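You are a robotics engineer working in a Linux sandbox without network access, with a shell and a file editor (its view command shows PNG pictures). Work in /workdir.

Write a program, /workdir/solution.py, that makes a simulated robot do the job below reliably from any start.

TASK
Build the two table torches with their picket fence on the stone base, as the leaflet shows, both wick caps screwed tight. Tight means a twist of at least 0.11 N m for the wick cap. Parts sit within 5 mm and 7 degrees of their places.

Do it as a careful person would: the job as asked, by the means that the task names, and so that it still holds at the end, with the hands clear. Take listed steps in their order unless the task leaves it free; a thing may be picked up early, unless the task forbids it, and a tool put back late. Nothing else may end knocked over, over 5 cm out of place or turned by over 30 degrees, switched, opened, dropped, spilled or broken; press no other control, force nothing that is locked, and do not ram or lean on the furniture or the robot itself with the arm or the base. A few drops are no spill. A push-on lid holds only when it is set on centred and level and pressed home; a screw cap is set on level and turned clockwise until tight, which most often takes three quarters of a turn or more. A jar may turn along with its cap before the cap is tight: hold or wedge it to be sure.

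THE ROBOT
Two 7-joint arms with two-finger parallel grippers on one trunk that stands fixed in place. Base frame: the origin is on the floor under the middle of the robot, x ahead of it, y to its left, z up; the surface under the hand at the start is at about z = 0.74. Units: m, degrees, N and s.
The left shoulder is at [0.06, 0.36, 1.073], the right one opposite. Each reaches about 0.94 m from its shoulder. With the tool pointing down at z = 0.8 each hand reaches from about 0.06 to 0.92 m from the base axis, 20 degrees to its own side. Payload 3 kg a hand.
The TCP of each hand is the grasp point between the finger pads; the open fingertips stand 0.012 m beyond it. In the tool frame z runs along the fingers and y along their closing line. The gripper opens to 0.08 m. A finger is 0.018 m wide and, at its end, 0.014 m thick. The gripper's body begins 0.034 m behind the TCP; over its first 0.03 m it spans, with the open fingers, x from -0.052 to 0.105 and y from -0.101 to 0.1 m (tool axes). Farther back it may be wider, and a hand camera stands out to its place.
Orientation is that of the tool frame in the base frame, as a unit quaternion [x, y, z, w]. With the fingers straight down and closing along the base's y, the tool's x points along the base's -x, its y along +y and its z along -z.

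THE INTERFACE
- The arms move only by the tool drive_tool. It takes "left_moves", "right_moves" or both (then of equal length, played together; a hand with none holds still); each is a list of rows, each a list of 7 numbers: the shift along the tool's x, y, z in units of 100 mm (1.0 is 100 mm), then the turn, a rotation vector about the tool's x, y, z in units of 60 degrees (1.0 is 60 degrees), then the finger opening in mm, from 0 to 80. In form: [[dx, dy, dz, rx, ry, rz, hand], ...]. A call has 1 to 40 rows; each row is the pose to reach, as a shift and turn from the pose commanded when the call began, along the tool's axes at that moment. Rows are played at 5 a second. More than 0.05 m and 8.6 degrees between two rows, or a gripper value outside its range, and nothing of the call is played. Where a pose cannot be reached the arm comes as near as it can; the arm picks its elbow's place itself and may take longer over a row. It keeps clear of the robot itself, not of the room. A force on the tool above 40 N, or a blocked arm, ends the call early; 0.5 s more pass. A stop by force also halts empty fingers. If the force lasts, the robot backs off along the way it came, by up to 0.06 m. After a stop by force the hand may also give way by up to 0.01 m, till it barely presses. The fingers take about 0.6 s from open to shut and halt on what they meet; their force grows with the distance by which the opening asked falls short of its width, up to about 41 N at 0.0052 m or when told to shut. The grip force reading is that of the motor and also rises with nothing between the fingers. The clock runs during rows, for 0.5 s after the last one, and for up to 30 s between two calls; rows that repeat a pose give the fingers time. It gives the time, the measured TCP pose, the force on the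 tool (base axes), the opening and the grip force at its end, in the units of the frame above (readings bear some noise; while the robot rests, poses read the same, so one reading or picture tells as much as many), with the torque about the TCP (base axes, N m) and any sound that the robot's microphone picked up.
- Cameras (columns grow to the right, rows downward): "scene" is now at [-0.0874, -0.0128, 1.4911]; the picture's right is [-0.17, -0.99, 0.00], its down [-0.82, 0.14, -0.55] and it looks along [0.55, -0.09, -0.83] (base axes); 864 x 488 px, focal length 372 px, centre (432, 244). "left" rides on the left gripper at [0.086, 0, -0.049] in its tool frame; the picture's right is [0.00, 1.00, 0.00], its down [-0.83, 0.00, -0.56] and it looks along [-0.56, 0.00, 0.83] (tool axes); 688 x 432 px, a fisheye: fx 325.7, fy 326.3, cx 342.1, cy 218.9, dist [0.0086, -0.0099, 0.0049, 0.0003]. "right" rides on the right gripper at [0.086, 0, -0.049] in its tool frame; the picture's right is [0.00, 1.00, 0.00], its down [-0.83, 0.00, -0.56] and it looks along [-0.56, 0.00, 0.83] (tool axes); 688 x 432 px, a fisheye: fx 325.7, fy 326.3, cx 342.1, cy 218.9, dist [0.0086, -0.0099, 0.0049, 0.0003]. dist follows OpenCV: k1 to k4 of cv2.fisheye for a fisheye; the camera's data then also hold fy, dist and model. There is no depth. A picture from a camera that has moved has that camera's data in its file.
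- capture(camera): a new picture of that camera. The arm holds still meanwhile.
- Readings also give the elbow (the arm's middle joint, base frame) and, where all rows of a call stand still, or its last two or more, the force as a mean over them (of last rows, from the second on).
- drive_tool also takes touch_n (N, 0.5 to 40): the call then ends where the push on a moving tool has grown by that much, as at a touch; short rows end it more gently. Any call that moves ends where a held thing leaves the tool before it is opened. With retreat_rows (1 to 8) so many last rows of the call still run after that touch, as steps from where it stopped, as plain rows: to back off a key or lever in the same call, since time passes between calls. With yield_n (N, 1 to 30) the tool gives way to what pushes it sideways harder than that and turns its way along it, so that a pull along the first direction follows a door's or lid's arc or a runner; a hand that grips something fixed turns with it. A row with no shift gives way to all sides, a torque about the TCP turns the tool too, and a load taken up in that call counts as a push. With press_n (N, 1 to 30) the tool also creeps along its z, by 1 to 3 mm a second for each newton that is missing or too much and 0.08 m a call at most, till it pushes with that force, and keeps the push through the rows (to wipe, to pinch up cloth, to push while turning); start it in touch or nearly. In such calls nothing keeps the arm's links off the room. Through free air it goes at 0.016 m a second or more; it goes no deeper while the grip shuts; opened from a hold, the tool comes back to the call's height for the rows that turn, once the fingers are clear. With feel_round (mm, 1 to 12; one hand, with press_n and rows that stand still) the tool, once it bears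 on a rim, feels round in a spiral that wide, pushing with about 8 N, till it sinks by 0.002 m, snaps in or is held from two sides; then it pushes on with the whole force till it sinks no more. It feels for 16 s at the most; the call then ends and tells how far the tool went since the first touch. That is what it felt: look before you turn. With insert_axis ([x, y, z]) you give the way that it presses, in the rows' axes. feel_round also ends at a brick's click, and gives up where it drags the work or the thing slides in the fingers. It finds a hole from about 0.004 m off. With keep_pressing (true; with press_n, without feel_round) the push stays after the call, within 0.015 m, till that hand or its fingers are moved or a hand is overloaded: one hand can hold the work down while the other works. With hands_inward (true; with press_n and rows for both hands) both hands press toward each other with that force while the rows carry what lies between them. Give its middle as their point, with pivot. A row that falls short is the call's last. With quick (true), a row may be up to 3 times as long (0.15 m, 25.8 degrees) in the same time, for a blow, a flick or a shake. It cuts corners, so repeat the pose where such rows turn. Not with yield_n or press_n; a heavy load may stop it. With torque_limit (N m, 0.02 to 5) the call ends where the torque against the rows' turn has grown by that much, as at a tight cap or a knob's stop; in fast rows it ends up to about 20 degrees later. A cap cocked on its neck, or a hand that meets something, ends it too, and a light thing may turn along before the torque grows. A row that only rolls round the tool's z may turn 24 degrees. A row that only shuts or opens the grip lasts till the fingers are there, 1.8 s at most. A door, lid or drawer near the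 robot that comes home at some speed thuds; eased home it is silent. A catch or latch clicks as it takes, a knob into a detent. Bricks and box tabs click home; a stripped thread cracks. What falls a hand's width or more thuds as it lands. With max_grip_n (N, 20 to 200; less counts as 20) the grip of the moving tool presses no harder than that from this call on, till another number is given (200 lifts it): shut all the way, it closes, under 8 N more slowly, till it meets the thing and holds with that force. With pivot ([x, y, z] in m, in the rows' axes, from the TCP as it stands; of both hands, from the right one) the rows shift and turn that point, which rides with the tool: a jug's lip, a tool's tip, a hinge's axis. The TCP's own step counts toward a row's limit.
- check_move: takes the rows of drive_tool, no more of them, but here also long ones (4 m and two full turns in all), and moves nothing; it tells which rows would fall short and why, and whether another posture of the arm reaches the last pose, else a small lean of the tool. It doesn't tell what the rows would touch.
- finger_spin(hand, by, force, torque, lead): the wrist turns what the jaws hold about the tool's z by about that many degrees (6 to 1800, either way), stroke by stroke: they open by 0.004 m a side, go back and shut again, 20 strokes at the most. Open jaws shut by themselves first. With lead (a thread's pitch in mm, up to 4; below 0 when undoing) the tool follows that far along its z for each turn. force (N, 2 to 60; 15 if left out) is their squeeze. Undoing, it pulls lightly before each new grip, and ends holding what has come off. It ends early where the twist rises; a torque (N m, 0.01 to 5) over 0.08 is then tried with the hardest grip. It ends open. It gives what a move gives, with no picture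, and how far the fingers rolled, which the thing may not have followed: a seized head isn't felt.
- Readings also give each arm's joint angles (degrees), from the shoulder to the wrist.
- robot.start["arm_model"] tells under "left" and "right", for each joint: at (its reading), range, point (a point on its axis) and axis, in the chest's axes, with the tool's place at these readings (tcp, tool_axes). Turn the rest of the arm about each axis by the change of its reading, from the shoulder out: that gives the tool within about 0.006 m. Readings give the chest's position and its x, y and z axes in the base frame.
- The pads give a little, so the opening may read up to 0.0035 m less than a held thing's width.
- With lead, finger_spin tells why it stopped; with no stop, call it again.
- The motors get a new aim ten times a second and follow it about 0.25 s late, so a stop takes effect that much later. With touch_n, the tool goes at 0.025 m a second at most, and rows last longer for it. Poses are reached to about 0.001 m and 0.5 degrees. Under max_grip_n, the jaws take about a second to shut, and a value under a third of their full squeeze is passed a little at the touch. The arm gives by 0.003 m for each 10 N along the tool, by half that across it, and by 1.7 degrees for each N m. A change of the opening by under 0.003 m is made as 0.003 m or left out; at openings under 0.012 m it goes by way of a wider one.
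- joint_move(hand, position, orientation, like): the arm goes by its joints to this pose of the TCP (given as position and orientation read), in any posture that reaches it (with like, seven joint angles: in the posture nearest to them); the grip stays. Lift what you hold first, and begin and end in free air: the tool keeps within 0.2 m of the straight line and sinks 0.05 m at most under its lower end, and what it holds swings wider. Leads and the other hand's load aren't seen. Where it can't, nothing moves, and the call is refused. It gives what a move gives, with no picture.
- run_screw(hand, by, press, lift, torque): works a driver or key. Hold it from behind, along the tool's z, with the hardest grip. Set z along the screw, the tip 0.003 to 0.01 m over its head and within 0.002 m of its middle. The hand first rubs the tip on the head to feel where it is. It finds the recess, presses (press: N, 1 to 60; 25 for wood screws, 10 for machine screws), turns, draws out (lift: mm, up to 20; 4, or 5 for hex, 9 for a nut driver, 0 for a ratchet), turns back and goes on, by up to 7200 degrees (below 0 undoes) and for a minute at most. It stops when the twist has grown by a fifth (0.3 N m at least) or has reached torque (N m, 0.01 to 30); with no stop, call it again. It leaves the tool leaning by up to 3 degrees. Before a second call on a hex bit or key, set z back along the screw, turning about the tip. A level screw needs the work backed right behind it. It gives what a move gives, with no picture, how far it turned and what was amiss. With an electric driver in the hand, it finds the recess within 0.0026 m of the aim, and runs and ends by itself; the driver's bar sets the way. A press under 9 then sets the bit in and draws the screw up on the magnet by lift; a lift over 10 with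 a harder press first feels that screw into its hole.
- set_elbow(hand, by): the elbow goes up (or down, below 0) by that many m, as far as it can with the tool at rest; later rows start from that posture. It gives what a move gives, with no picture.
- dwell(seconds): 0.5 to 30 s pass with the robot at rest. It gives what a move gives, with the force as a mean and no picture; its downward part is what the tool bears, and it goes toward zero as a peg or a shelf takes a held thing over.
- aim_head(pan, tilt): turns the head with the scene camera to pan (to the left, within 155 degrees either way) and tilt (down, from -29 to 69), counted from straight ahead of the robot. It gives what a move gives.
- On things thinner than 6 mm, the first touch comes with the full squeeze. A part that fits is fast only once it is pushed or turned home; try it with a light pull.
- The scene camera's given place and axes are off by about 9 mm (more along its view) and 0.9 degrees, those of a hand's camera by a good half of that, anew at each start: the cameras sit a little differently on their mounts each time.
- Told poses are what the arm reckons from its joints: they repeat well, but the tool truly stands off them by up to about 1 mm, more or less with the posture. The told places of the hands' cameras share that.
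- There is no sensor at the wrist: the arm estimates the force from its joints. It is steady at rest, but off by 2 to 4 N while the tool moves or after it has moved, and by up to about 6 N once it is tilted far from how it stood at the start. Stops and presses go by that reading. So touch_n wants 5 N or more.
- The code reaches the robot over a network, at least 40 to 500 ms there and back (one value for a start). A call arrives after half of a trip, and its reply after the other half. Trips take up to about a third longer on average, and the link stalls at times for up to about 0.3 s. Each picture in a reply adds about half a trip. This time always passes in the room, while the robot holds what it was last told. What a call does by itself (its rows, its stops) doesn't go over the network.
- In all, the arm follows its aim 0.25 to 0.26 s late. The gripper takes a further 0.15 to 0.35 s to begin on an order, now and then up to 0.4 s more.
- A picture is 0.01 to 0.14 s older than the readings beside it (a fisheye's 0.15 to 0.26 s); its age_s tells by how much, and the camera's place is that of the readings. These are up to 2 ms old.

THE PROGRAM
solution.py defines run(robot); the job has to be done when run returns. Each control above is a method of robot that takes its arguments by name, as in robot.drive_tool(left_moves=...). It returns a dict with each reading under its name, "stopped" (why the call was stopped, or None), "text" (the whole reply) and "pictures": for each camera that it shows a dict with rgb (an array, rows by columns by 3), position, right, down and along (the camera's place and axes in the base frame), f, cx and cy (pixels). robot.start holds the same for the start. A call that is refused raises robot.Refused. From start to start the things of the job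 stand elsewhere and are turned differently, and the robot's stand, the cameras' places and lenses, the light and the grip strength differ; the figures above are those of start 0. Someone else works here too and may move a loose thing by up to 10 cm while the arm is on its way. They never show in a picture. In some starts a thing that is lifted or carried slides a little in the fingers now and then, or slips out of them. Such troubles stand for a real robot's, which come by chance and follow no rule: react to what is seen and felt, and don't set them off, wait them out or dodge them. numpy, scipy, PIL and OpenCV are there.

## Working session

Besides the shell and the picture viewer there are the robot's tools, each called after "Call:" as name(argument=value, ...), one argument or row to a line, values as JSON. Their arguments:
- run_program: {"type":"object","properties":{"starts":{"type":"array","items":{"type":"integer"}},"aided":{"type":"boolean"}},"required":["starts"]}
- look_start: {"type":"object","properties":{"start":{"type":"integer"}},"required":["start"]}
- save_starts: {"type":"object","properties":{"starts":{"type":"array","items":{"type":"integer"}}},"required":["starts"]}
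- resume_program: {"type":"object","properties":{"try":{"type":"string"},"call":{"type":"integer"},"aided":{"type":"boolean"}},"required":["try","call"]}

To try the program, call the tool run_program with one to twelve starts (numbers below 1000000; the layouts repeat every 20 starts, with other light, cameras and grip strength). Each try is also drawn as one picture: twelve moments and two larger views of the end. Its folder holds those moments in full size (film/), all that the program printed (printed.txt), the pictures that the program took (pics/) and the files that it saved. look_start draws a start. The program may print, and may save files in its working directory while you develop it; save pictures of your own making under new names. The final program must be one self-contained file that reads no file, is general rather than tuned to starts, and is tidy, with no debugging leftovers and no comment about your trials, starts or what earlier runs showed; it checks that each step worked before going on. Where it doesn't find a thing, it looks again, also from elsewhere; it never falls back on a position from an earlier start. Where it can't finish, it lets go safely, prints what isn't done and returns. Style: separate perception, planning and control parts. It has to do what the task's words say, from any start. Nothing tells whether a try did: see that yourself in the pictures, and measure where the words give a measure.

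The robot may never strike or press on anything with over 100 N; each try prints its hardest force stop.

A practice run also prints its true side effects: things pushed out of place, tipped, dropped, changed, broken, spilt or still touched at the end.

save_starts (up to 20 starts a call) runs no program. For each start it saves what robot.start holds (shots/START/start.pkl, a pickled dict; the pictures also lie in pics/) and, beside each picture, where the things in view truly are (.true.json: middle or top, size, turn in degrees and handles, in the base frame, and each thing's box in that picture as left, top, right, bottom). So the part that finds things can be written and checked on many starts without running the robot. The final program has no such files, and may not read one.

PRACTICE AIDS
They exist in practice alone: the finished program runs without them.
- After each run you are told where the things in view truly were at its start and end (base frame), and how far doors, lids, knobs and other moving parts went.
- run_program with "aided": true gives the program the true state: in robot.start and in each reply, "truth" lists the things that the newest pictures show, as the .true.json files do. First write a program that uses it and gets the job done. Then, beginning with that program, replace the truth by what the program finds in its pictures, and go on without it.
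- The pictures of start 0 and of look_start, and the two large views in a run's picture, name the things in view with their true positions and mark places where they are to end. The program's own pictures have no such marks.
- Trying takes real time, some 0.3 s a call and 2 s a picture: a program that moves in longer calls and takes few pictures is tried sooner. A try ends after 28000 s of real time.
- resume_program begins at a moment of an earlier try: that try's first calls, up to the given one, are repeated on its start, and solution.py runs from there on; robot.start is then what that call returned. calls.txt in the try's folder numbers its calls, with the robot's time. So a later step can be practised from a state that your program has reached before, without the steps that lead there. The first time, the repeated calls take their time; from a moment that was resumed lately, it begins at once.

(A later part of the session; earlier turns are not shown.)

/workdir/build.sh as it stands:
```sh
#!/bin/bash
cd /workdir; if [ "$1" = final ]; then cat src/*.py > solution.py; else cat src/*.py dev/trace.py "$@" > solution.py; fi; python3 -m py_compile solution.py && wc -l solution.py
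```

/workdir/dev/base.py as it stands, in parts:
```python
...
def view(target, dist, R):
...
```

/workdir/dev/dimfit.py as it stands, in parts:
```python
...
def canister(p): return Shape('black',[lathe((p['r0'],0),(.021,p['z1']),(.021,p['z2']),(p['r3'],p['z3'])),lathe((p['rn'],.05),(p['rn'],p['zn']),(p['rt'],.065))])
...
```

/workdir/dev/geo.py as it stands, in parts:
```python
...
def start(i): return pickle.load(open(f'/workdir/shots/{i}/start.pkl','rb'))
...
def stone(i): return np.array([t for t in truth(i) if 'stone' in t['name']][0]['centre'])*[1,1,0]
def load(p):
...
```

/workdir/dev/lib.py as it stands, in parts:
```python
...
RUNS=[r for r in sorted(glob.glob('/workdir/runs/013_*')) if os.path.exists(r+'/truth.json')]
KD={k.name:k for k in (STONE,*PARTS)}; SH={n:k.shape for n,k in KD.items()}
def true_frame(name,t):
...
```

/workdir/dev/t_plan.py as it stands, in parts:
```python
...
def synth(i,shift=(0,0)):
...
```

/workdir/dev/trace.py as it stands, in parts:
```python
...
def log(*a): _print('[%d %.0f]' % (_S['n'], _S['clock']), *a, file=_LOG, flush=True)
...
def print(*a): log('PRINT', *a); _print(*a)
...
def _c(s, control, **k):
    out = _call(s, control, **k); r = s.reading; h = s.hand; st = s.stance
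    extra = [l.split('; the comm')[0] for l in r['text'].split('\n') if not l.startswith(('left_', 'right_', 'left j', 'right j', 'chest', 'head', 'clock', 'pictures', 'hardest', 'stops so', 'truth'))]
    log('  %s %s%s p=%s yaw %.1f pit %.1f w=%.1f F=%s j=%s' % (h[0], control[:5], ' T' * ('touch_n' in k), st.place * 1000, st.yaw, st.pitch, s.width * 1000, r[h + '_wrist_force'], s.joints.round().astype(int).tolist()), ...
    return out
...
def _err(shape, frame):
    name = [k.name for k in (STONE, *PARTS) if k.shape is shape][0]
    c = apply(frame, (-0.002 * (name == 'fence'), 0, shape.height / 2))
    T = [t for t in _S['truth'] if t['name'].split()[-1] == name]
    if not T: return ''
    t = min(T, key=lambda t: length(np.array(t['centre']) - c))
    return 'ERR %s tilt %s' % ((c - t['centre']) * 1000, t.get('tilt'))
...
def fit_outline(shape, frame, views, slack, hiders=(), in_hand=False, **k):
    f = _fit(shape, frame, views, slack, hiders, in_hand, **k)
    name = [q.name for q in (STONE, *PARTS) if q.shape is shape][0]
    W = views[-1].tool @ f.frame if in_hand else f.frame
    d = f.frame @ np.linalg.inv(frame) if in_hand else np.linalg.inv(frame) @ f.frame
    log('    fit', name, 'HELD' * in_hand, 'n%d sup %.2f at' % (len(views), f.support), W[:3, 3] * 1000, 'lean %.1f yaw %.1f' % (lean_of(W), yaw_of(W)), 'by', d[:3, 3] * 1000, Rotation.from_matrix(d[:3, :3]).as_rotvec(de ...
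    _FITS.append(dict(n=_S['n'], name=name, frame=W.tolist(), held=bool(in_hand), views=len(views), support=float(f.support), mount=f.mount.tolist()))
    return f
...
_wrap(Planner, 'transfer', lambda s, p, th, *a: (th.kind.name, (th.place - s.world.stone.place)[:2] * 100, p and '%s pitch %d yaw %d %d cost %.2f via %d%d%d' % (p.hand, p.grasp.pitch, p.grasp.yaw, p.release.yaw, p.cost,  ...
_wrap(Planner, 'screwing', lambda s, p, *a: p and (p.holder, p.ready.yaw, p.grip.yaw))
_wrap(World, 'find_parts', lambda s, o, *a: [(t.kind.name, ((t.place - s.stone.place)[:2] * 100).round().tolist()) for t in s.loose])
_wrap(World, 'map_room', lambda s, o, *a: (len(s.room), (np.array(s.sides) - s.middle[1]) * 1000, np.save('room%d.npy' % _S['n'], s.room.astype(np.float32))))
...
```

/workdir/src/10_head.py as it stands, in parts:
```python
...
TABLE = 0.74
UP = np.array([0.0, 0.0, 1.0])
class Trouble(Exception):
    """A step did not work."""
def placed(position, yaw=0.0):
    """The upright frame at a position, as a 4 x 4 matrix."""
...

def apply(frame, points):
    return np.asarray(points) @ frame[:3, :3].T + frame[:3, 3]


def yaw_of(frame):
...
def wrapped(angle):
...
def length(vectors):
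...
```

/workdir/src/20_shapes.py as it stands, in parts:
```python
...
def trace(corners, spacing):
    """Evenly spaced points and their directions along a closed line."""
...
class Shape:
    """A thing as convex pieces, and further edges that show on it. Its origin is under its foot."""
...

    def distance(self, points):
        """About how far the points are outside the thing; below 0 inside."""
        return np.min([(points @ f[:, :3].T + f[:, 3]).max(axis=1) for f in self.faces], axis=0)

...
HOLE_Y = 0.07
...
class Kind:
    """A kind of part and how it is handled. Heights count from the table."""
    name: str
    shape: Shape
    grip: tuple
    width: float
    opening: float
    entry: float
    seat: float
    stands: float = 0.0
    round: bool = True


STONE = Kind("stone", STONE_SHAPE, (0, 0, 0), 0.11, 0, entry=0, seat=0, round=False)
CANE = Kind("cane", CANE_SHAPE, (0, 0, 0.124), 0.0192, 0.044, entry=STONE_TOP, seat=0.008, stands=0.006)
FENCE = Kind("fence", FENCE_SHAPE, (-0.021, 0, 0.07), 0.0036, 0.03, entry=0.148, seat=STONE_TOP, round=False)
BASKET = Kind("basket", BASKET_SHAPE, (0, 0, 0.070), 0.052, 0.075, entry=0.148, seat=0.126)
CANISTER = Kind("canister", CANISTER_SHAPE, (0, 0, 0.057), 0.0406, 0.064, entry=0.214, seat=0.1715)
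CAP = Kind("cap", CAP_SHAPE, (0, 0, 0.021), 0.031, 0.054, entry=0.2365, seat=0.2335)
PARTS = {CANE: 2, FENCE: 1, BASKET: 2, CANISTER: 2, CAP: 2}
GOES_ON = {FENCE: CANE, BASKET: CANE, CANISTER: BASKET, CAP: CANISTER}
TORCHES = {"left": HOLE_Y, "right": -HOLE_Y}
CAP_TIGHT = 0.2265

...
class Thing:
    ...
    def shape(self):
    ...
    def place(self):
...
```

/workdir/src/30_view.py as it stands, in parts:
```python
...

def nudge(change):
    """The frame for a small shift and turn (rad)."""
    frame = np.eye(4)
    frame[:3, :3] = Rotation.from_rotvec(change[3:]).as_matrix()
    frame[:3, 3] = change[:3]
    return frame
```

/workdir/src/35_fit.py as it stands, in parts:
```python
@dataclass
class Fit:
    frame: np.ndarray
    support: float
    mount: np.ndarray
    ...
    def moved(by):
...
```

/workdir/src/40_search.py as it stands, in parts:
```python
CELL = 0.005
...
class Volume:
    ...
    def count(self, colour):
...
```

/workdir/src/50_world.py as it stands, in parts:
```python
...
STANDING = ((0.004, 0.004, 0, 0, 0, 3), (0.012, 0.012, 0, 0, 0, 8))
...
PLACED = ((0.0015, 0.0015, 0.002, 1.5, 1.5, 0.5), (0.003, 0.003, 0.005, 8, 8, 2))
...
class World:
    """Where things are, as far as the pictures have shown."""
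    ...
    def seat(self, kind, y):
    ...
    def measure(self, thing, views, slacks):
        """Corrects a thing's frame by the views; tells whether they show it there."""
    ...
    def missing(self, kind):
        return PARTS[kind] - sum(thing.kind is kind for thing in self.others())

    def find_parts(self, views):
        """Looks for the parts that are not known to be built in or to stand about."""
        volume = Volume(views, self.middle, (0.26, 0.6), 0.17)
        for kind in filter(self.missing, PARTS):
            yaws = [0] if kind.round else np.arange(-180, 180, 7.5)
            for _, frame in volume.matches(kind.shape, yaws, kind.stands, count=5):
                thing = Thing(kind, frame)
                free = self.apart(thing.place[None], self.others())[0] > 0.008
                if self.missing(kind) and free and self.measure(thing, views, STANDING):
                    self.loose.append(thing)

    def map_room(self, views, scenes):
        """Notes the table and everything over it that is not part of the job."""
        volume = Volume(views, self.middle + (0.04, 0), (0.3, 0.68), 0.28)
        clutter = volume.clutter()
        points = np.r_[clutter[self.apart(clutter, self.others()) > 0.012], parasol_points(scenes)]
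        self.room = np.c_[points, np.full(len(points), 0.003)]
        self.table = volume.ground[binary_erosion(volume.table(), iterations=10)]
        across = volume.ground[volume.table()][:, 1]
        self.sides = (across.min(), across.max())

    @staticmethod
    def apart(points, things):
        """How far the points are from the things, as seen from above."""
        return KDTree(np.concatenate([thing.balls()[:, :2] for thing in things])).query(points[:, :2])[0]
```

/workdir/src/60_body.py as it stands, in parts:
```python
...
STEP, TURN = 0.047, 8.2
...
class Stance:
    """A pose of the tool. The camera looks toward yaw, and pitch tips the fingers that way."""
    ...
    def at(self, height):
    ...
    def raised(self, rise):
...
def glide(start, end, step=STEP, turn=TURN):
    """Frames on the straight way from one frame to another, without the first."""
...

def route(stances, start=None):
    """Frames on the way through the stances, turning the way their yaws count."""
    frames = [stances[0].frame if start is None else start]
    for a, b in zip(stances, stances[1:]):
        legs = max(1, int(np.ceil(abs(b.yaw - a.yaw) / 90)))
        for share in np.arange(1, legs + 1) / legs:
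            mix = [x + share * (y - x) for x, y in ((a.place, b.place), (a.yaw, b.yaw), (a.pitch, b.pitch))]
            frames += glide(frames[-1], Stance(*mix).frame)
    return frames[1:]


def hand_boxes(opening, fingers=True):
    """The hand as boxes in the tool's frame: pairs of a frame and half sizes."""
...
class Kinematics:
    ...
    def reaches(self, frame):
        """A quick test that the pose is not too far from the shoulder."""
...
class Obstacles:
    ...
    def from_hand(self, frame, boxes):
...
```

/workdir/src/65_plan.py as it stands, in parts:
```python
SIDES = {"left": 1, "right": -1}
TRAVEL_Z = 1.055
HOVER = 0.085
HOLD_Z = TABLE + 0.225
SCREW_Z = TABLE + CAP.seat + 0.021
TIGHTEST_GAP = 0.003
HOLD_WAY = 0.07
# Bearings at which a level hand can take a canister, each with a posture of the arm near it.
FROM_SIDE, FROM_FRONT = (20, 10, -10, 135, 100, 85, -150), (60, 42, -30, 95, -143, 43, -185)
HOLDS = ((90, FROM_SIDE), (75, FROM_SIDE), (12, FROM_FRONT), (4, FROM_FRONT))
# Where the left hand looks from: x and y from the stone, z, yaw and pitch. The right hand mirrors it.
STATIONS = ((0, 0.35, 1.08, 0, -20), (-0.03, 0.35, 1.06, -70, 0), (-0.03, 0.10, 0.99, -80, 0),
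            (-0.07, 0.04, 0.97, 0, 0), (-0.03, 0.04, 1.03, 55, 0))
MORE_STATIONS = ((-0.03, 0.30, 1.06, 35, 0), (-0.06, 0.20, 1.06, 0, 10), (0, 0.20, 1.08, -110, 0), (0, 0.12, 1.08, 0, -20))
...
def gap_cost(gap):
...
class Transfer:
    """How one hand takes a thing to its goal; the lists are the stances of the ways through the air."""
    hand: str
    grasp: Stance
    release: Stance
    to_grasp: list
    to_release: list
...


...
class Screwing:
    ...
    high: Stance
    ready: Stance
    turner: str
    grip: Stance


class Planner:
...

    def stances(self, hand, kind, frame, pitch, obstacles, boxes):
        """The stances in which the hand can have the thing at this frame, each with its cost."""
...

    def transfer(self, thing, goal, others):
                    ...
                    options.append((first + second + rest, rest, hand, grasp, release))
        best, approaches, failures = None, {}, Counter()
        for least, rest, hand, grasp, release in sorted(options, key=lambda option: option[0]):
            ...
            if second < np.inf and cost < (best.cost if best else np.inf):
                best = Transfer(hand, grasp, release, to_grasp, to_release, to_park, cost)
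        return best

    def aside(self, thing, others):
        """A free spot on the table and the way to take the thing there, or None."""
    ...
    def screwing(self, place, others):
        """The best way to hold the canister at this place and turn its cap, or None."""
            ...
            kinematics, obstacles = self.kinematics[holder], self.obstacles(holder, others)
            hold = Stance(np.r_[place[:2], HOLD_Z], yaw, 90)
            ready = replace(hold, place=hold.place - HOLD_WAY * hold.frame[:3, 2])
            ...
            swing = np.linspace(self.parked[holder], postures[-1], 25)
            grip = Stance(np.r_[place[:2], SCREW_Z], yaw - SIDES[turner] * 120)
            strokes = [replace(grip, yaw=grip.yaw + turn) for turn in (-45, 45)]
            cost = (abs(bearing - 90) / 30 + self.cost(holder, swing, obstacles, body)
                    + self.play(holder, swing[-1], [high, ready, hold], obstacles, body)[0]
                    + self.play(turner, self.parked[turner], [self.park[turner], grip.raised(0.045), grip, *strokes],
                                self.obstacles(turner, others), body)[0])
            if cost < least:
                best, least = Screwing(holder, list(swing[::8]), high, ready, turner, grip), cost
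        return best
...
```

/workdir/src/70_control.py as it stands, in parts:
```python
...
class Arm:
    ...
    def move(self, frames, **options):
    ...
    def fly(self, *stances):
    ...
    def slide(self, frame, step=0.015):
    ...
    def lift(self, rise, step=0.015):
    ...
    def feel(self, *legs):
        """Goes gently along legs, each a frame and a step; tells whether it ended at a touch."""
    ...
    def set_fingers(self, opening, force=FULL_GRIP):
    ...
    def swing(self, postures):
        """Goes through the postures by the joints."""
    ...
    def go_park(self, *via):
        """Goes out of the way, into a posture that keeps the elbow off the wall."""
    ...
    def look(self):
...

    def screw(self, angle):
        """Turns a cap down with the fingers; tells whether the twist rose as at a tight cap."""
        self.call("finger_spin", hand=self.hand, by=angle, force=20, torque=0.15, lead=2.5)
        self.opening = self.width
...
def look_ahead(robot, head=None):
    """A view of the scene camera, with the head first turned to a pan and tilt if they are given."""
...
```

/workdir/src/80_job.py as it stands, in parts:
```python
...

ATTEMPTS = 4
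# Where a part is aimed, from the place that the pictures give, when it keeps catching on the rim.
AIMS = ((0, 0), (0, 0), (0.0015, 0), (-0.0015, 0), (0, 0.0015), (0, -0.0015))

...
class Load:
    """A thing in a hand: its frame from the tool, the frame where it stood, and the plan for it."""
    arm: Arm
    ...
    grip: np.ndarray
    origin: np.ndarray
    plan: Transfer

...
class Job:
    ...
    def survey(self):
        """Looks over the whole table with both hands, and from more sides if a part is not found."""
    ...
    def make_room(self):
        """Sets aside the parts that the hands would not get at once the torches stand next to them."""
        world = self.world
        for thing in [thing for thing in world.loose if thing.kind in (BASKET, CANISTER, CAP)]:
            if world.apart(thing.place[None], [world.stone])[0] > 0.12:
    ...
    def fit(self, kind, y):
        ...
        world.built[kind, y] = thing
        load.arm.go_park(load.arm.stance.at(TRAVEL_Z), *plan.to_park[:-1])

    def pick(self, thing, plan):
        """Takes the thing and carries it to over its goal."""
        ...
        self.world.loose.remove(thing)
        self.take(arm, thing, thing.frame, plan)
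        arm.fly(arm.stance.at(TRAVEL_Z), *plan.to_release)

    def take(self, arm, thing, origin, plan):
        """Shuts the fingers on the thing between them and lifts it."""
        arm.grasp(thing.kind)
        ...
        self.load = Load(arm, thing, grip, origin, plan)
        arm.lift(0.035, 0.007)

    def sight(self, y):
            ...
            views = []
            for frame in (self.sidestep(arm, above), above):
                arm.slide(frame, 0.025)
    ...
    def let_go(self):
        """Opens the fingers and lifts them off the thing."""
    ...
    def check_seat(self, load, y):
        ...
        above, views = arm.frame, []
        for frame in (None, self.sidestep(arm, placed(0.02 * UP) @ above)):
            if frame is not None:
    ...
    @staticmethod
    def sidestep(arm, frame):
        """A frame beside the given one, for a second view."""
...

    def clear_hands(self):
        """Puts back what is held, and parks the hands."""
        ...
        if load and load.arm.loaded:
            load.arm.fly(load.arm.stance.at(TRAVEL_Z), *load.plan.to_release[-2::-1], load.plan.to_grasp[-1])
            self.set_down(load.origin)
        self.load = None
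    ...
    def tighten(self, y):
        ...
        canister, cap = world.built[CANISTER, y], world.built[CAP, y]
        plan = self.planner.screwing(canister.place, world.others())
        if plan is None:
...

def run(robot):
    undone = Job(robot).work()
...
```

```bash
cd /workdir
cat > dev/sub.py <<'E'
def sub(p,*pairs):
    p='/workdir/'+p; s=open(p).read()
    for a,b in pairs:
        if isinstance(a,tuple):
            i=s.index(a[0]); j=s.index(a[1],i) if a[1] else len(s); s=s[:i]+b+s[j:]
        else:
            assert s.count(a)==1,(p,a,s.count(a))
            s=s.replace(a,b)
    open(p,'w').write(s)
E
cd dev && python3 - <<'E'
from sub import sub
sub('src/20_shapes.py',
('''    def distance(self, points):''','''    def moved(self, frame):
        return Shape(self.colour, [apply(frame, piece) for piece in self.pieces],
                     [apply(frame, edge) for edge in self.edges], self.spacing)

    def distance(self, points):'''),
('''    round: bool = True
''','''    round: bool = True
    upright: "Kind" = None
    tip: float = 0.0


def fallen(kind, tilt, along, tip):
    """A round part on its side, with its top toward +y. It is gripped at along from its foot, and tip stands it up."""
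    rest = nudge(np.radians([0, 0, 0, -tilt, 0, 0])) @ placed(-along * UP)
    rest[2, 3] -= apply(rest, kind.shape.corners)[:, 2].min()
    grip = (0, 0, max(apply(rest, along * UP)[2], 0.018))
    return replace(kind, shape=kind.shape.moved(rest), grip=grip, seat=max(along, 0.022), stands=0.0,
                   round=False, upright=kind, tip=tip)
'''),
('(0, 0, 0.124), 0.0192','(0, 0, 0.122), 0.0192'),
('(0, 0, 0.057), 0.0406','(0, 0, 0.054), 0.0406'),
('(0, 0, 0.021), 0.031','(0, 0, 0.018), 0.031'),
('GOES_ON =','''FALLEN = (fallen(CANE, 90, 0.115, 90), fallen(BASKET, 76, 0.068, 76), fallen(BASKET, 90, 0.068, 90),
          fallen(CANISTER, 90, 0.04, 90), fallen(CAP, 90, 0.007, 80), fallen(CAP, 122, 0.007, 80))
GOES_ON ='''),
)
sub('src/30_view.py',(('\n\ndef nudge(change):',None),''))
sub('src/10_head.py',('def apply(','''def nudge(change):
    """The frame for a shift and a turn (a rotation vector in rad)."""
    frame = placed(change[:3])
    frame[:3, :3] = Rotation.from_rotvec(change[3:]).as_matrix()
    return frame


def apply('''))
sub('src/35_fit.py',('@dataclass\nclass Fit','\n\n@dataclass\nclass Fit'))
sub('src/65_plan.py',
(('HOLD_Z =','# Bearings'),'''TIGHTEST_GAP = 0.003
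PITCHES = (0, 12, -12, 24, -24)
STAND_UP_PITCHES = (35, 25, 45, 18)
# The holding hand takes the canister by its fingertips just over the basket, and slopes up a little,
# so that the fingers on the cap pass over its fingers and in front of its body.
HOLD_Z, HOLD_PITCH, HOLD_SHORT, HOLD_WAY = TABLE + 0.225, 94, 0.007, 0.065
SCREW_Z, STROKE = TABLE + 0.2495, 180
'''),
('''    hand: str
    grasp: Stance
''','''    hand: str
    goal: np.ndarray
    grasp: Stance
'''),
('''    ready: Stance
    turner''','''    ready: Stance
    hold: Stance
    turner'''),
(('    def stances(self','        best, approaches'),'''    def stances(self, hand, place, yaws, pitch, obstacles, boxes):
        """The stances with these yaws in which the hand can be at the place, each with its cost."""
        for yaw in yaws:
            stance = Stance(place, yaw, pitch)
            if -120 < -SIDES[hand] * yaw < 230 and self.kinematics[hand].reaches(stance.at(TRAVEL_Z).frame):
                cost = gap_cost(min(obstacles.from_hand(stance.raised(rise).frame, boxes) for rise in (0, 0.04)))
                if cost < np.inf:
                    yield cost + abs(yaw) / 400, stance

    def transfer(self, thing, goal, others, tip=0.0):
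        """The best way to take the thing to the goal frame past the other things, or None.

        With tip, the hand pitches by that much on the way, so that a fallen thing's foot comes down.
        """
        kind, around = thing.kind, range(-225, 226, 15)
        open_hand, body = hand_boxes(kind.opening + 0.004), hand_boxes(0, fingers=False)
        obstacles = {hand: self.obstacles(hand, others) for hand in SIDES}
        across = np.arange(-630, 631, 360 if tip else 180)
        first_yaws = around if kind.round else yaw_of(thing.frame) + across
        last_yaws = around if kind.round or tip else yaw_of(goal) + across
        options = []
        for hand, pitch in product(SIDES, STAND_UP_PITCHES if tip else PITCHES):
            basic = (0 if tip else abs(pitch) / 20) + length(thing.place - self.park[hand].place)
            grasps = list(self.stances(hand, apply(thing.frame, kind.grip), first_yaws, pitch - tip,
                                       obstacles[hand], open_hand))
            releases = list(self.stances(hand, apply(goal, kind.grip), last_yaws if grasps else (), pitch,
                                         obstacles[hand], body))
            for (first, grasp), (second, release) in product(grasps, releases):
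                turn = release.yaw - grasp.yaw
                if kind.round or tip or abs(wrapped(turn - yaw_of(goal) + yaw_of(thing.frame))) < 1:
                    rest = basic + abs(turn) / 800
                    options.append((first + second + rest, rest, hand, grasp, release))
'''),
('Transfer(hand, grasp,','Transfer(hand, goal, grasp,'),
(('    def aside(self','    @staticmethod\n    def dip'),'''    def spots(self, thing, others):
        """Free spots on the table, the best first."""
        table = self.world.table[::23]
        table = table[np.abs(table - self.world.middle)[:, 1] < 0.42]
        gaps = np.minimum(self.world.apart(table, others), KDTree(self.world.room[:, :2]).query(table)[0])
        merit = np.minimum(gaps, 0.09) + 0.3 * np.minimum(self.world.apart(table, [self.world.stone]), 0.14)
        merit -= 0.1 * length(table - thing.place[:2])
        for _ in range(6):
            spot = table[merit.argmax()]
            merit[length(table - spot) < 0.06] = -np.inf
            yield np.r_[spot, TABLE]

    def is_free(self, thing, others):
        balls = thing.balls()
        room = self.world.room[self.world.room[:, 2] < TABLE + 0.1]
        return min(self.world.apart(balls, others).min(), cdist(balls[::5, :2], room[:, :2]).min(initial=1)) > 0.02

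    def aside(self, thing, others):
        """A way to take the thing to a free spot, or None."""
        for spot in self.spots(thing, others):
            goal = placed(spot, yaw_of(thing.frame))
            if length(spot - thing.place) > 0.05 and self.is_free(Thing(thing.kind, goal), others):
                if plan := self.transfer(thing, goal, others):
                    return plan
        return None

    def stand_up(self, thing, others):
        """A way to stand a fallen thing on a free spot, or None."""
        kind = thing.kind
        for spot in list(self.spots(thing, others))[:3]:
            if plan := self.transfer(thing, placed(spot + (kind.seat - kind.grip[2]) * UP), others, kind.tip):
                return plan
        return None

    def lay_ready(self, thing, others):
        """A way to lay a fallen thing where and how it can be stood up, or None."""
        for spot, yaw in product(self.spots(thing, others), (90, 135, 45, 180, 0)):
            there = Thing(thing.kind, placed(spot, yaw))
            if self.is_free(there, others) and self.stand_up(there, others):
                if plan := self.transfer(thing, there.frame, others):
                    return plan
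        return None

'''),
(('            hold = Stance(np.r_','            high ='),'''            ahead = placed((0, 0, 0), yaw)[:3, 0]
            hold, ready = (Stance(np.r_[place[:2], HOLD_Z] - short * ahead, yaw, HOLD_PITCH)
                           for short in (HOLD_SHORT, HOLD_SHORT + HOLD_WAY))
'''),
(('            grip = Stance(np.r_','            cost = (abs'),'''            grip = Stance(np.r_[place[:2], SCREW_Z], -SIDES[turner] * 30)
            stroke = replace(grip, yaw=grip.yaw - SIDES[turner] * STROKE)
'''),
('grip, *strokes]','grip, stroke]'),
('high, ready, turner, grip), cost','high, ready, hold, turner, grip), cost'),
)
sub('src/50_world.py',
('sum(thing.kind is kind for thing in self.others())','sum(kind in (thing.kind, thing.kind.upright) for thing in self.others())'),
(('        for kind in filter(self.missing, PARTS):','    def map_room'),'''        for part in filter(self.missing, PARTS):
            matches = []
            for kind in [part, *(kind for kind in FALLEN if kind.upright is part)]:
                yaws = [0] if kind.round else np.arange(-180, 180, 7.5)
                matches += [(score - 0.1 * (kind is not part), Thing(kind, frame))
                            for score, frame in volume.matches(kind.shape, yaws, kind.stands, count=5)]
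            for _, thing in sorted(matches, key=lambda match: -match[0])[:8]:
                free = self.apart(thing.place[None], self.others())[0] > 0.008
                if self.missing(part) and free and self.measure(thing, views, STANDING):
                    self.loose.append(thing)

'''))
sub('src/70_control.py',
('''def screw(self, angle):
        """Turns a cap down with the fingers; tells''','''def screw(self):
        """Turns a cap down by a stroke; tells'''),
('by=angle, force','by=STROKE, force'))
sub('src/80_job.py',
('its frame from the tool, the frame where it stood, and','its frame from the tool, the stance in which it was picked, and'),
('    origin: np.ndarray\n','    origin: Stance\n'),
('''        """Sets aside the parts that the hands would not get at once the torches stand next to them."""
        world = self.world
''','''        """Stands up fallen parts, and sets aside those that the torches would put out of the hands' way."""
        world = self.world
        for thing in [thing for thing in world.loose if thing.kind.upright]:
            self.stand_up(thing)
'''),
('''        load.arm.go_park(load.arm.stance.at(TRAVEL_Z), *plan.to_park[:-1])
''','''        self.withdraw(plan)
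'''),
('self.take(arm, thing, thing.frame, plan)','self.take(arm, thing, grasp, plan)'),
('''        arm.fly(arm.stance.at(TRAVEL_Z), *plan.to_release)
''','''        arm.move(route([arm.stance, *plan.to_release], arm.frame, CARRY_STEP))
'''),
('Shuts the fingers on the thing between them and lifts it.','Shuts the fingers on the thing between them and lifts it gently.'),
('        arm.lift(0.035, 0.007)\n','        arm.lift(TRAVEL_Z - arm.frame[2, 3], LIFT_STEP)\n'),
('ATTEMPTS = 4\n','ATTEMPTS = 4\nLIFT_STEP, CARRY_STEP = 0.007, 0.03\n'),
('self.sidestep(arm, above), above)','self.sidestep(arm, above, 0.04 if kind.round else 0.07), above)'),
('self.sidestep(arm, placed(0.02 * UP) @ above))','self.sidestep(arm, placed(0.02 * UP) @ above, 0.04))'),
(('    def sidestep','    def clear_hands'),'''    def sidestep(arm, frame, by):
        """A frame beside the given one, toward the shoulder, for a second view."""
        side = frame[:3, 1]
        return placed(by * side * np.sign(side @ (arm.kinematics.points[0] - frame[:3, 3]))) @ frame

    def withdraw(self, plan):
        arm = self.arms[plan.hand]
        arm.go_park(arm.stance.at(TRAVEL_Z), *plan.to_park[:-1])

    def set_down(self, stance):
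        """Lowers the held thing to the table, where the hand has this stance, and lets go."""
        arm = self.load.arm
        arm.slide(stance.raised(0.04).frame, 0.02)
        arm.feel((stance.raised(0.012).frame, 0.004), (stance.raised(-0.002).frame, 0.0015))
        self.let_go()

    def relocate(self, thing, plan):
        """Moves a thing to another spot on the table."""
        self.pick(thing, plan)
        self.set_down(plan.release)
        if plan.release.pitch == plan.grasp.pitch:
            thing.frame = plan.goal
        else:
            thing.kind, thing.frame = thing.kind.upright, placed([*plan.goal[:2, 3], TABLE])
        self.world.loose.append(thing)
        self.withdraw(plan)

    def set_aside(self, thing):
        """Moves a thing to a free spot; tells whether there was a way."""
        plan = self.planner.aside(thing, self.world.others(thing))
        if plan:
            self.relocate(thing, plan)
        return plan is not None

    def stand_up(self, thing):
        """Stands a fallen part on its foot, if need be after laying it where the hands can do that."""
        others = self.world.others(thing)
        for _ in range(2):
            plan = thing.kind.upright and (self.planner.stand_up(thing, others) or self.planner.lay_ready(thing, others))
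            if plan:
                self.relocate(thing, plan)

'''),
('load.plan.to_grasp[-1])\n','load.origin.at(TRAVEL_Z))\n'),
(('        plan = self.planner.screwing','def run(robot)'),'''        plan = self.planner.screwing(world.seat(CANISTER, y)[:3, 3], world.others())
        if plan is None:
            raise Trouble("there is no clear way to hold the canister")
        holder, turner = self.arms[plan.holder], self.arms[plan.turner]
        holder.set_fingers(HOLD_OPENING)
        holder.swing(plan.postures[1:])
        try:
            self.hold(holder, plan, apply(canister.frame, (HOLD_Z - canister.place[2]) * UP))
            canister.frame = world.seat(CANISTER, y)
            cap.frame = placed([*canister.place[:2], cap.place[2]])
            self.turn(turner, cap, plan.grip)
        finally:
            turner.go_park(turner.stance.at(max(TRAVEL_Z, turner.frame[2, 3])))
            holder.set_fingers(HOLD_OPENING)
            holder.slide(plan.ready.frame, 0.01)
            holder.slide(plan.high.frame, 0.03)
            holder.swing(plan.postures[-2::-1])

    @staticmethod
    def hold(arm, plan, axis):
        """Takes the canister, whose axis is at the given point, and holds its torch upright."""
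        lean = placed([*(axis - plan.grip.place)[:2], 0])
        arm.slide(lean @ plan.ready.frame, 0.03)
        if arm.feel((lean @ plan.hold.frame, 0.005)):
            raise Trouble("the hand met something on its way to the canister")
        arm.grasp(CANISTER)
        arm.slide(plan.hold.frame, 0.002)

    def turn(self, arm, cap, grip):
        """Screws the cap down till it is tight, and feels whether it has come all the way down."""
        arm.opening = TURN_OPENING
        arm.fly(grip.raised(0.05))
        if not self.world.measure(cap, [arm.look()], PLACED):
            raise Trouble("the cap is not seen clearly")
        grip = replace(grip, place=np.r_[cap.place[:2], SCREW_Z])
        if arm.feel((grip.raised(0.045).frame, 0.005), (grip.frame, 0.005)):
            raise Trouble("the hand met something on its way to the cap")
        for _ in range(MOST_STROKES):
            tight = arm.screw()
            arm.opening = TURN_OPENING
            arm.fly(replace(grip, place=np.r_[arm.frame[:2, 3], SCREW_Z]))
            if tight:
                break
        else:
            raise Trouble("the cap does not get tight")
        arm.set_fingers(0, force=SNUG_GRIP)
        if abs(arm.width - CAP.width) > 0.003:
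            raise Trouble("the fingers did not close on the cap")
        arm.move(glide(arm.frame, arm.frame @ placed((0, 0, 0), SNUG_TURN), turn=3))
        arm.set_fingers(TURN_OPENING)
        arm.slide(arm.stance.at(GAUGE_Z).frame, 0.004)
        arm.set_fingers(CAP.width - 0.008)
        down = arm.width < CAP.width - 0.005
        arm.set_fingers(TURN_OPENING)
        if not down:
            raise Trouble("the cap is not screwed down")
        cap.frame = placed([*arm.frame[:2, 3], TABLE + CAP_TIGHT])


'''),
('LIFT_STEP, CARRY_STEP = 0.007, 0.03\n','''LIFT_STEP, CARRY_STEP = 0.007, 0.03
HOLD_OPENING, TURN_OPENING, MOST_STROKES = 0.058, 0.043, 10
# A last short turn with a grip so light that the fingers slide on the cap before its thread is strained.
SNUG_GRIP, SNUG_TURN = 20, 18
# At this height the fingertips pass over a cap that is screwed down, and meet one that is not.
GAUGE_Z = TABLE + CAP_TIGHT + 0.0305
'''))
sub('src/60_body.py',('def route(stances, start=None):','def route(stances, start=None, step=STEP):'),('Stance(*mix).frame)','Stance(*mix).frame, step)'))
sub('dev/trace.py',
("name = [k.name for k in (STONE, *PARTS) if k.shape is shape][0]","name = [k.name + '_f' * bool(k.upright) for k in (STONE, *PARTS, *FALLEN) if k.shape is shape][0]"),
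("name = [q.name for q in (STONE, *PARTS) if q.shape is shape][0]","name = [q.name + ('_%d' % (FALLEN.index(q)) if q.upright else '') for q in (STONE, *PARTS, *FALLEN) if q.shape is shape][0]"),
("[(t.kind.name, ((","[(t.kind.name + '_f' * bool(t.kind.upright), (("),
("p and (p.holder, p.ready.yaw, p.grip.yaw))","p and (p.holder, p.ready.yaw))"),
("r[h + '_wrist_force'], s.joints","r[h + '_wrist_force'] + ([r[q + '_wrist_torque'][2] for q in SIDES] if abs(st.place[2] - SCREW_Z) < .003 else []), s.joints"),
)
sub('dev/lib.py',("SH={n:k.shape for n,k in KD.items()}","KD.update({k.name+'_%d'%i:k for i,k in enumerate(FALLEN)}); SH={n:k.shape for n,k in KD.items()}"))
E
cat > x_top.py <<'E'
def _x(robot):
    job = Job(robot); job.survey(); w = job.world; rng = np.random.default_rng(int(robot.start['left_position'][0] * 1e5))
    for kind in (CANE, BASKET, CANISTER, CAP, CAP):
        try:
            th = [t for t in w.loose if t.kind is kind and not getattr(t, 'done', 0)][0]; th.done = 1
            plan = job.planner.aside(th, w.others(th))
            if not plan: log('NOPLAN', kind.name); continue
            job.pick(th, plan); arm = job.load.arm; r = plan.release
            tilt = replace(r, pitch=-{CANE: 20, BASKET: 32, CANISTER: 45, CAP: 60}[kind], yaw=r.yaw)
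            yaw = -SIDES[arm.hand] * float(rng.uniform(60, 200)); tilt = replace(tilt, yaw=yaw).raised(.075 if kind is CAP else .015)
            arm.fly(tilt.at(TRAVEL_Z), tilt); arm.set_fingers(kind.opening); job.load = None; th.frame = plan.goal; w.loose.append(th)
            arm.lift(.05); job.withdraw(plan)
        except Trouble as e: log('TOPPLE', e); job.clear_hands()
    look_ahead(robot); _json.dump(_S['truth'], open('truth.json', 'w'))
    job.survey(); job.make_room(); job.survey()
_run = _x
E
cd .. && ./build.sh dev/x_top.py && cd dev && python3 t_find.py '017_*' && timeout 500 python3 t_plan.py 0 18 2>&1 | cut -c1-110
```

```text
1641 solution.py
/017_start10 8.0s [0.55, 0.59, 0.58, 0.68, 0.67, 0.86, 0.81, 0.83, 0.76]
   cane [-2  1] cane [1 9] fence [0 0] basket [-1  1] basket [-1  1] canister [ 0 -1] canister [ 0 -1] cap [ 1 -1] cap [ 1 -1]
s/017_start0 8.4s [0.63, 0.69, 0.44, 0.72, 0.84, 0.84, 0.9, 0.86, 0.89, 0.82]
   cane [0 2] cane [0 1] fence [0 1] basket [0 2] basket [0 0] canister [1 0] canister [0 0] cap [1 0] cap [1 0]
/017_start18 7.3s [0.61, 0.64, 0.71, 0.65, 0.77, 0.92, 0.86, 0.91, 0.78]
   cane [1 0] cane [2 0] fence [1 0] basket [1 0] basket [1 0] canister [ 1 -1] canister [1 0] cap [ 1 -1] cap [0 0]
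s/017_start4 7.9s [0.57, 0.58, 0.74, 0.75, 0.68, 0.71, 0.85, 0.87, 0.86]
   cane [ 0 -2] cane [-2 -1] fence [-1 -1] basket [-1 -1] basket [-1 -1] canister [-2  0] canister [-2 -1] cap [-1  0] cap [-2  0]
s/017_start3 8.0s [0.79, 0.77, 0.77, 0.77, 0.85, 0.94, 0.94, 0.78, 0.87]
   cane [-1  0] cane [-1  0] fence [-1  0] basket [-1  1] basket [-1  1] canister [-1 -1] canister [-2 -1] cap [-2 -1] cap [-2 -1]
s/017_start5 8.8s [0.58, 0.6, 0.35, 0.61, 0.76, 0.69, 0.77, 0.75, 0.75, 0.76]
   cane [-2  1] cane [-2  2] fence [-2  1] basket [0 0] basket [1 0] canister [-1  1] canister [-1  1] cap [-2  0] cap [-1  1]
start 0 [ 0.45 -0.02] 9 [-23. -26.  20. 142.  10.  63. -10.]
      cane [-0.05  0.31]  left pitch   0 yaw   75    0 cost 0.63 via 000 0.8s
      cane [-0.05  0.24]  left pitch   0 yaw  -15    0 cost 0.41 via 000 0.9s
     fence [-0.13  0.09] right pitch   0 yaw  -76  -90 cost 2.82 via 000 0.2s
    basket [-0.13  0.3 ]  left pitch -24 yaw    0    0 cost 1.58 via 000 2.6s
    basket [0.09 0.24]  left pitch  24 yaw   30    0 cost 1.76 via 000 1.3s
  canister [ 0.1  -0.22] right pitch   0 yaw    0    0 cost 0.39 via 000 0.6s
  canister [-0.07 -0.27] right pitch -12 yaw    0    0 cost 0.96 via 000 1.2s
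       cap [ 0.04 -0.37] right pitch   0 yaw    0    0 cost 0.38 via 000 0.4s  screw ('left', -90, 30) 0.5s
       cap [-0.09 -0.39] right pitch -12 yaw    0    0 cost 1.64 via 000 0.6s  screw ('right', 90, -30) 0.3s
start 18 [ 0.75 -0.02] 9 [-26. -11.  23. 129.   5.  62.  -5.]
      cane [0.01 0.29]  left pitch   0 yaw  -30    0 cost 1.00 via 000 0.4s
      cane [0.03 0.22]  left pitch  24 yaw    0    0 cost 1.62 via 000 0.3s
     fence [-0.11  0.01]  left pitch   0 yaw  -99  -90 cost 2.69 via 000 0.1s
    basket [-0.12  0.32]  left pitch   0 yaw   45    0 cost 0.54 via 000 0.3s
    basket [-0.13  0.22]  left pitch  24 yaw    0   15 cost 1.63 via 000 0.8s
  canister [-0.15 -0.24] right pitch  12 yaw    0    0 cost 0.96 via 000 0.3s
  canister [-0.02 -0.25] right pitch   0 yaw  -30    0 cost 0.51 via 000 0.3s
       cap [-0.11 -0.16] right pitch  12 yaw    0    0 cost 1.69 via 000 0.5s  screw ('right', 12, -30) 0.3s
       cap [-0.03 -0.18] right pitch   0 yaw   90    0 cost 1.08 via 000 0.4s  screw ('left', -12, 30) 0.3s
```

```bash
cd /workdir/dev && cat > t_up.py <<'E'
from t_plan import *
rng=np.random.default_rng(int(sys.argv[1]))
for i in map(int,sys.argv[1:]):
    w,pl=synth(i); c=w.stone.place; w.middle=c[:2]; w.apart=World.apart
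    w.table=np.stack(np.meshgrid(np.arange(c[0]-.15,c[0]+.33,CELL),np.arange(c[1]-.52,c[1]+.59,CELL),indexing='ij'),-1).reshape(-1,2)
    for k in FALLEN:
        old=[t for t in w.loose if t.kind is k.upright][rng.integers(2)]; order=list(PARTS); j=order.index(k.upright)
        others=[w.stone]+[t for t in w.loose if t is not old and order.index(t.kind)>=j]+[Thing(q,w.stone.frame@placed([0,y,q.seat])) for q in order[:j] for y in ((HOLE_Y,-HOLE_Y) if q.round else (0,))]
        for _ in range(50):
            th=Thing(k,placed([*old.place[:2]+rng.normal(size=2)*.035,TABLE],rng.uniform(-180,180)))
            if w.apart(th.balls(),others).min()>.005 and cdist(th.balls()[:,:2],w.room[w.room[:,2]<.8,:2]).min()>.005: break
        t=time.time(); p=pl.stand_up(th,others); how='direct'
        if not p: p=pl.lay_ready(th,others); how='lay %s'%(p and round(yaw_of(p.goal)))
        print(i,k.name,k.tip,(th.place-c)[:2].round(2),round(yaw_of(th.frame)),how,p and '%s y%d p%d -> y%d p%d at %s cost %.1f'%(p.hand,p.grasp.yaw,p.grasp.pitch,p.release.yaw,p.release.pitch,(p.release.place-c)[:2].round(2),p.cost),'%.0fs'%(time.time()-t),flush=True)
E
(timeout 560 python3 t_up.py 0 3 > /tmp/a.txt 2>&1 &  timeout 560 python3 t_up.py 18 4 > /tmp/b.txt 2>&1; wait); cat /tmp/a.txt /tmp/b.txt
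```

```text
0 cane 90 [0.01 0.23] 165 lay None None 1s
0 basket 76 [0.07 0.19] -96 lay None None 17s
0 basket 90 [0.13 0.24] 14 lay None None 5s
0 canister 90 [-0.04 -0.31] -165 lay None None 4s
0 cap 80 [-0.04 -0.36] 79 lay None None 6s
0 cap 80 [ 0.05 -0.38] 5 lay None None 6s
3 cane 90 [0.06 0.25] 19 lay None None 3s
3 basket 76 [-0.19  0.36] -128 direct left y-37 p-41 -> y-105 p35 at [-0.14  0.37] cost 0.9 0s
3 basket 90 [-0.09  0.33] 116 lay 0 left y26 p-12 -> y-90 p-12 at [-0.1   0.34] cost 1.9 1s
3 canister 90 [-0.04 -0.25] 55 lay None None 3s
3 cap 80 [-0.21 -0.34] -134 lay None None 6s
3 cap 80 [-0.08 -0.37] -43 lay None None 5s
18 cane 90 [0.09 0.24] 82 lay None None 0s
18 basket 76 [-0.13  0.22] -111 lay None None 6s
18 basket 90 [-0.14  0.36] -103 direct left y-12 p-45 -> y-15 p45 at [-0.14  0.37] cost 2.3 0s
18 canister 90 [-0.07 -0.27] -172 lay None None 2s
18 cap 80 [-0.11 -0.13] -55 lay None None 4s
18 cap 80 [ 0.08 -0.16] 159 lay None None 3s
4 cane 90 [0.05 0.25] 179 lay None None 1s
4 basket 76 [-0.05  0.39] 175 direct left y-94 p-41 -> y0 p35 at [-0.05  0.4 ] cost 0.8 0s
4 basket 90 [-0.04  0.36] -59 lay 180 left y31 p0 -> y-90 p0 at [-0.04  0.36] cost 0.9 1s
4 canister 90 [0.17 0.06] -74 lay None None 2s
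4 cap 80 [-0.16 -0.29] -34 lay None None 6s
4 cap 80 [-0.07 -0.2 ] -166 lay None None 6s
```

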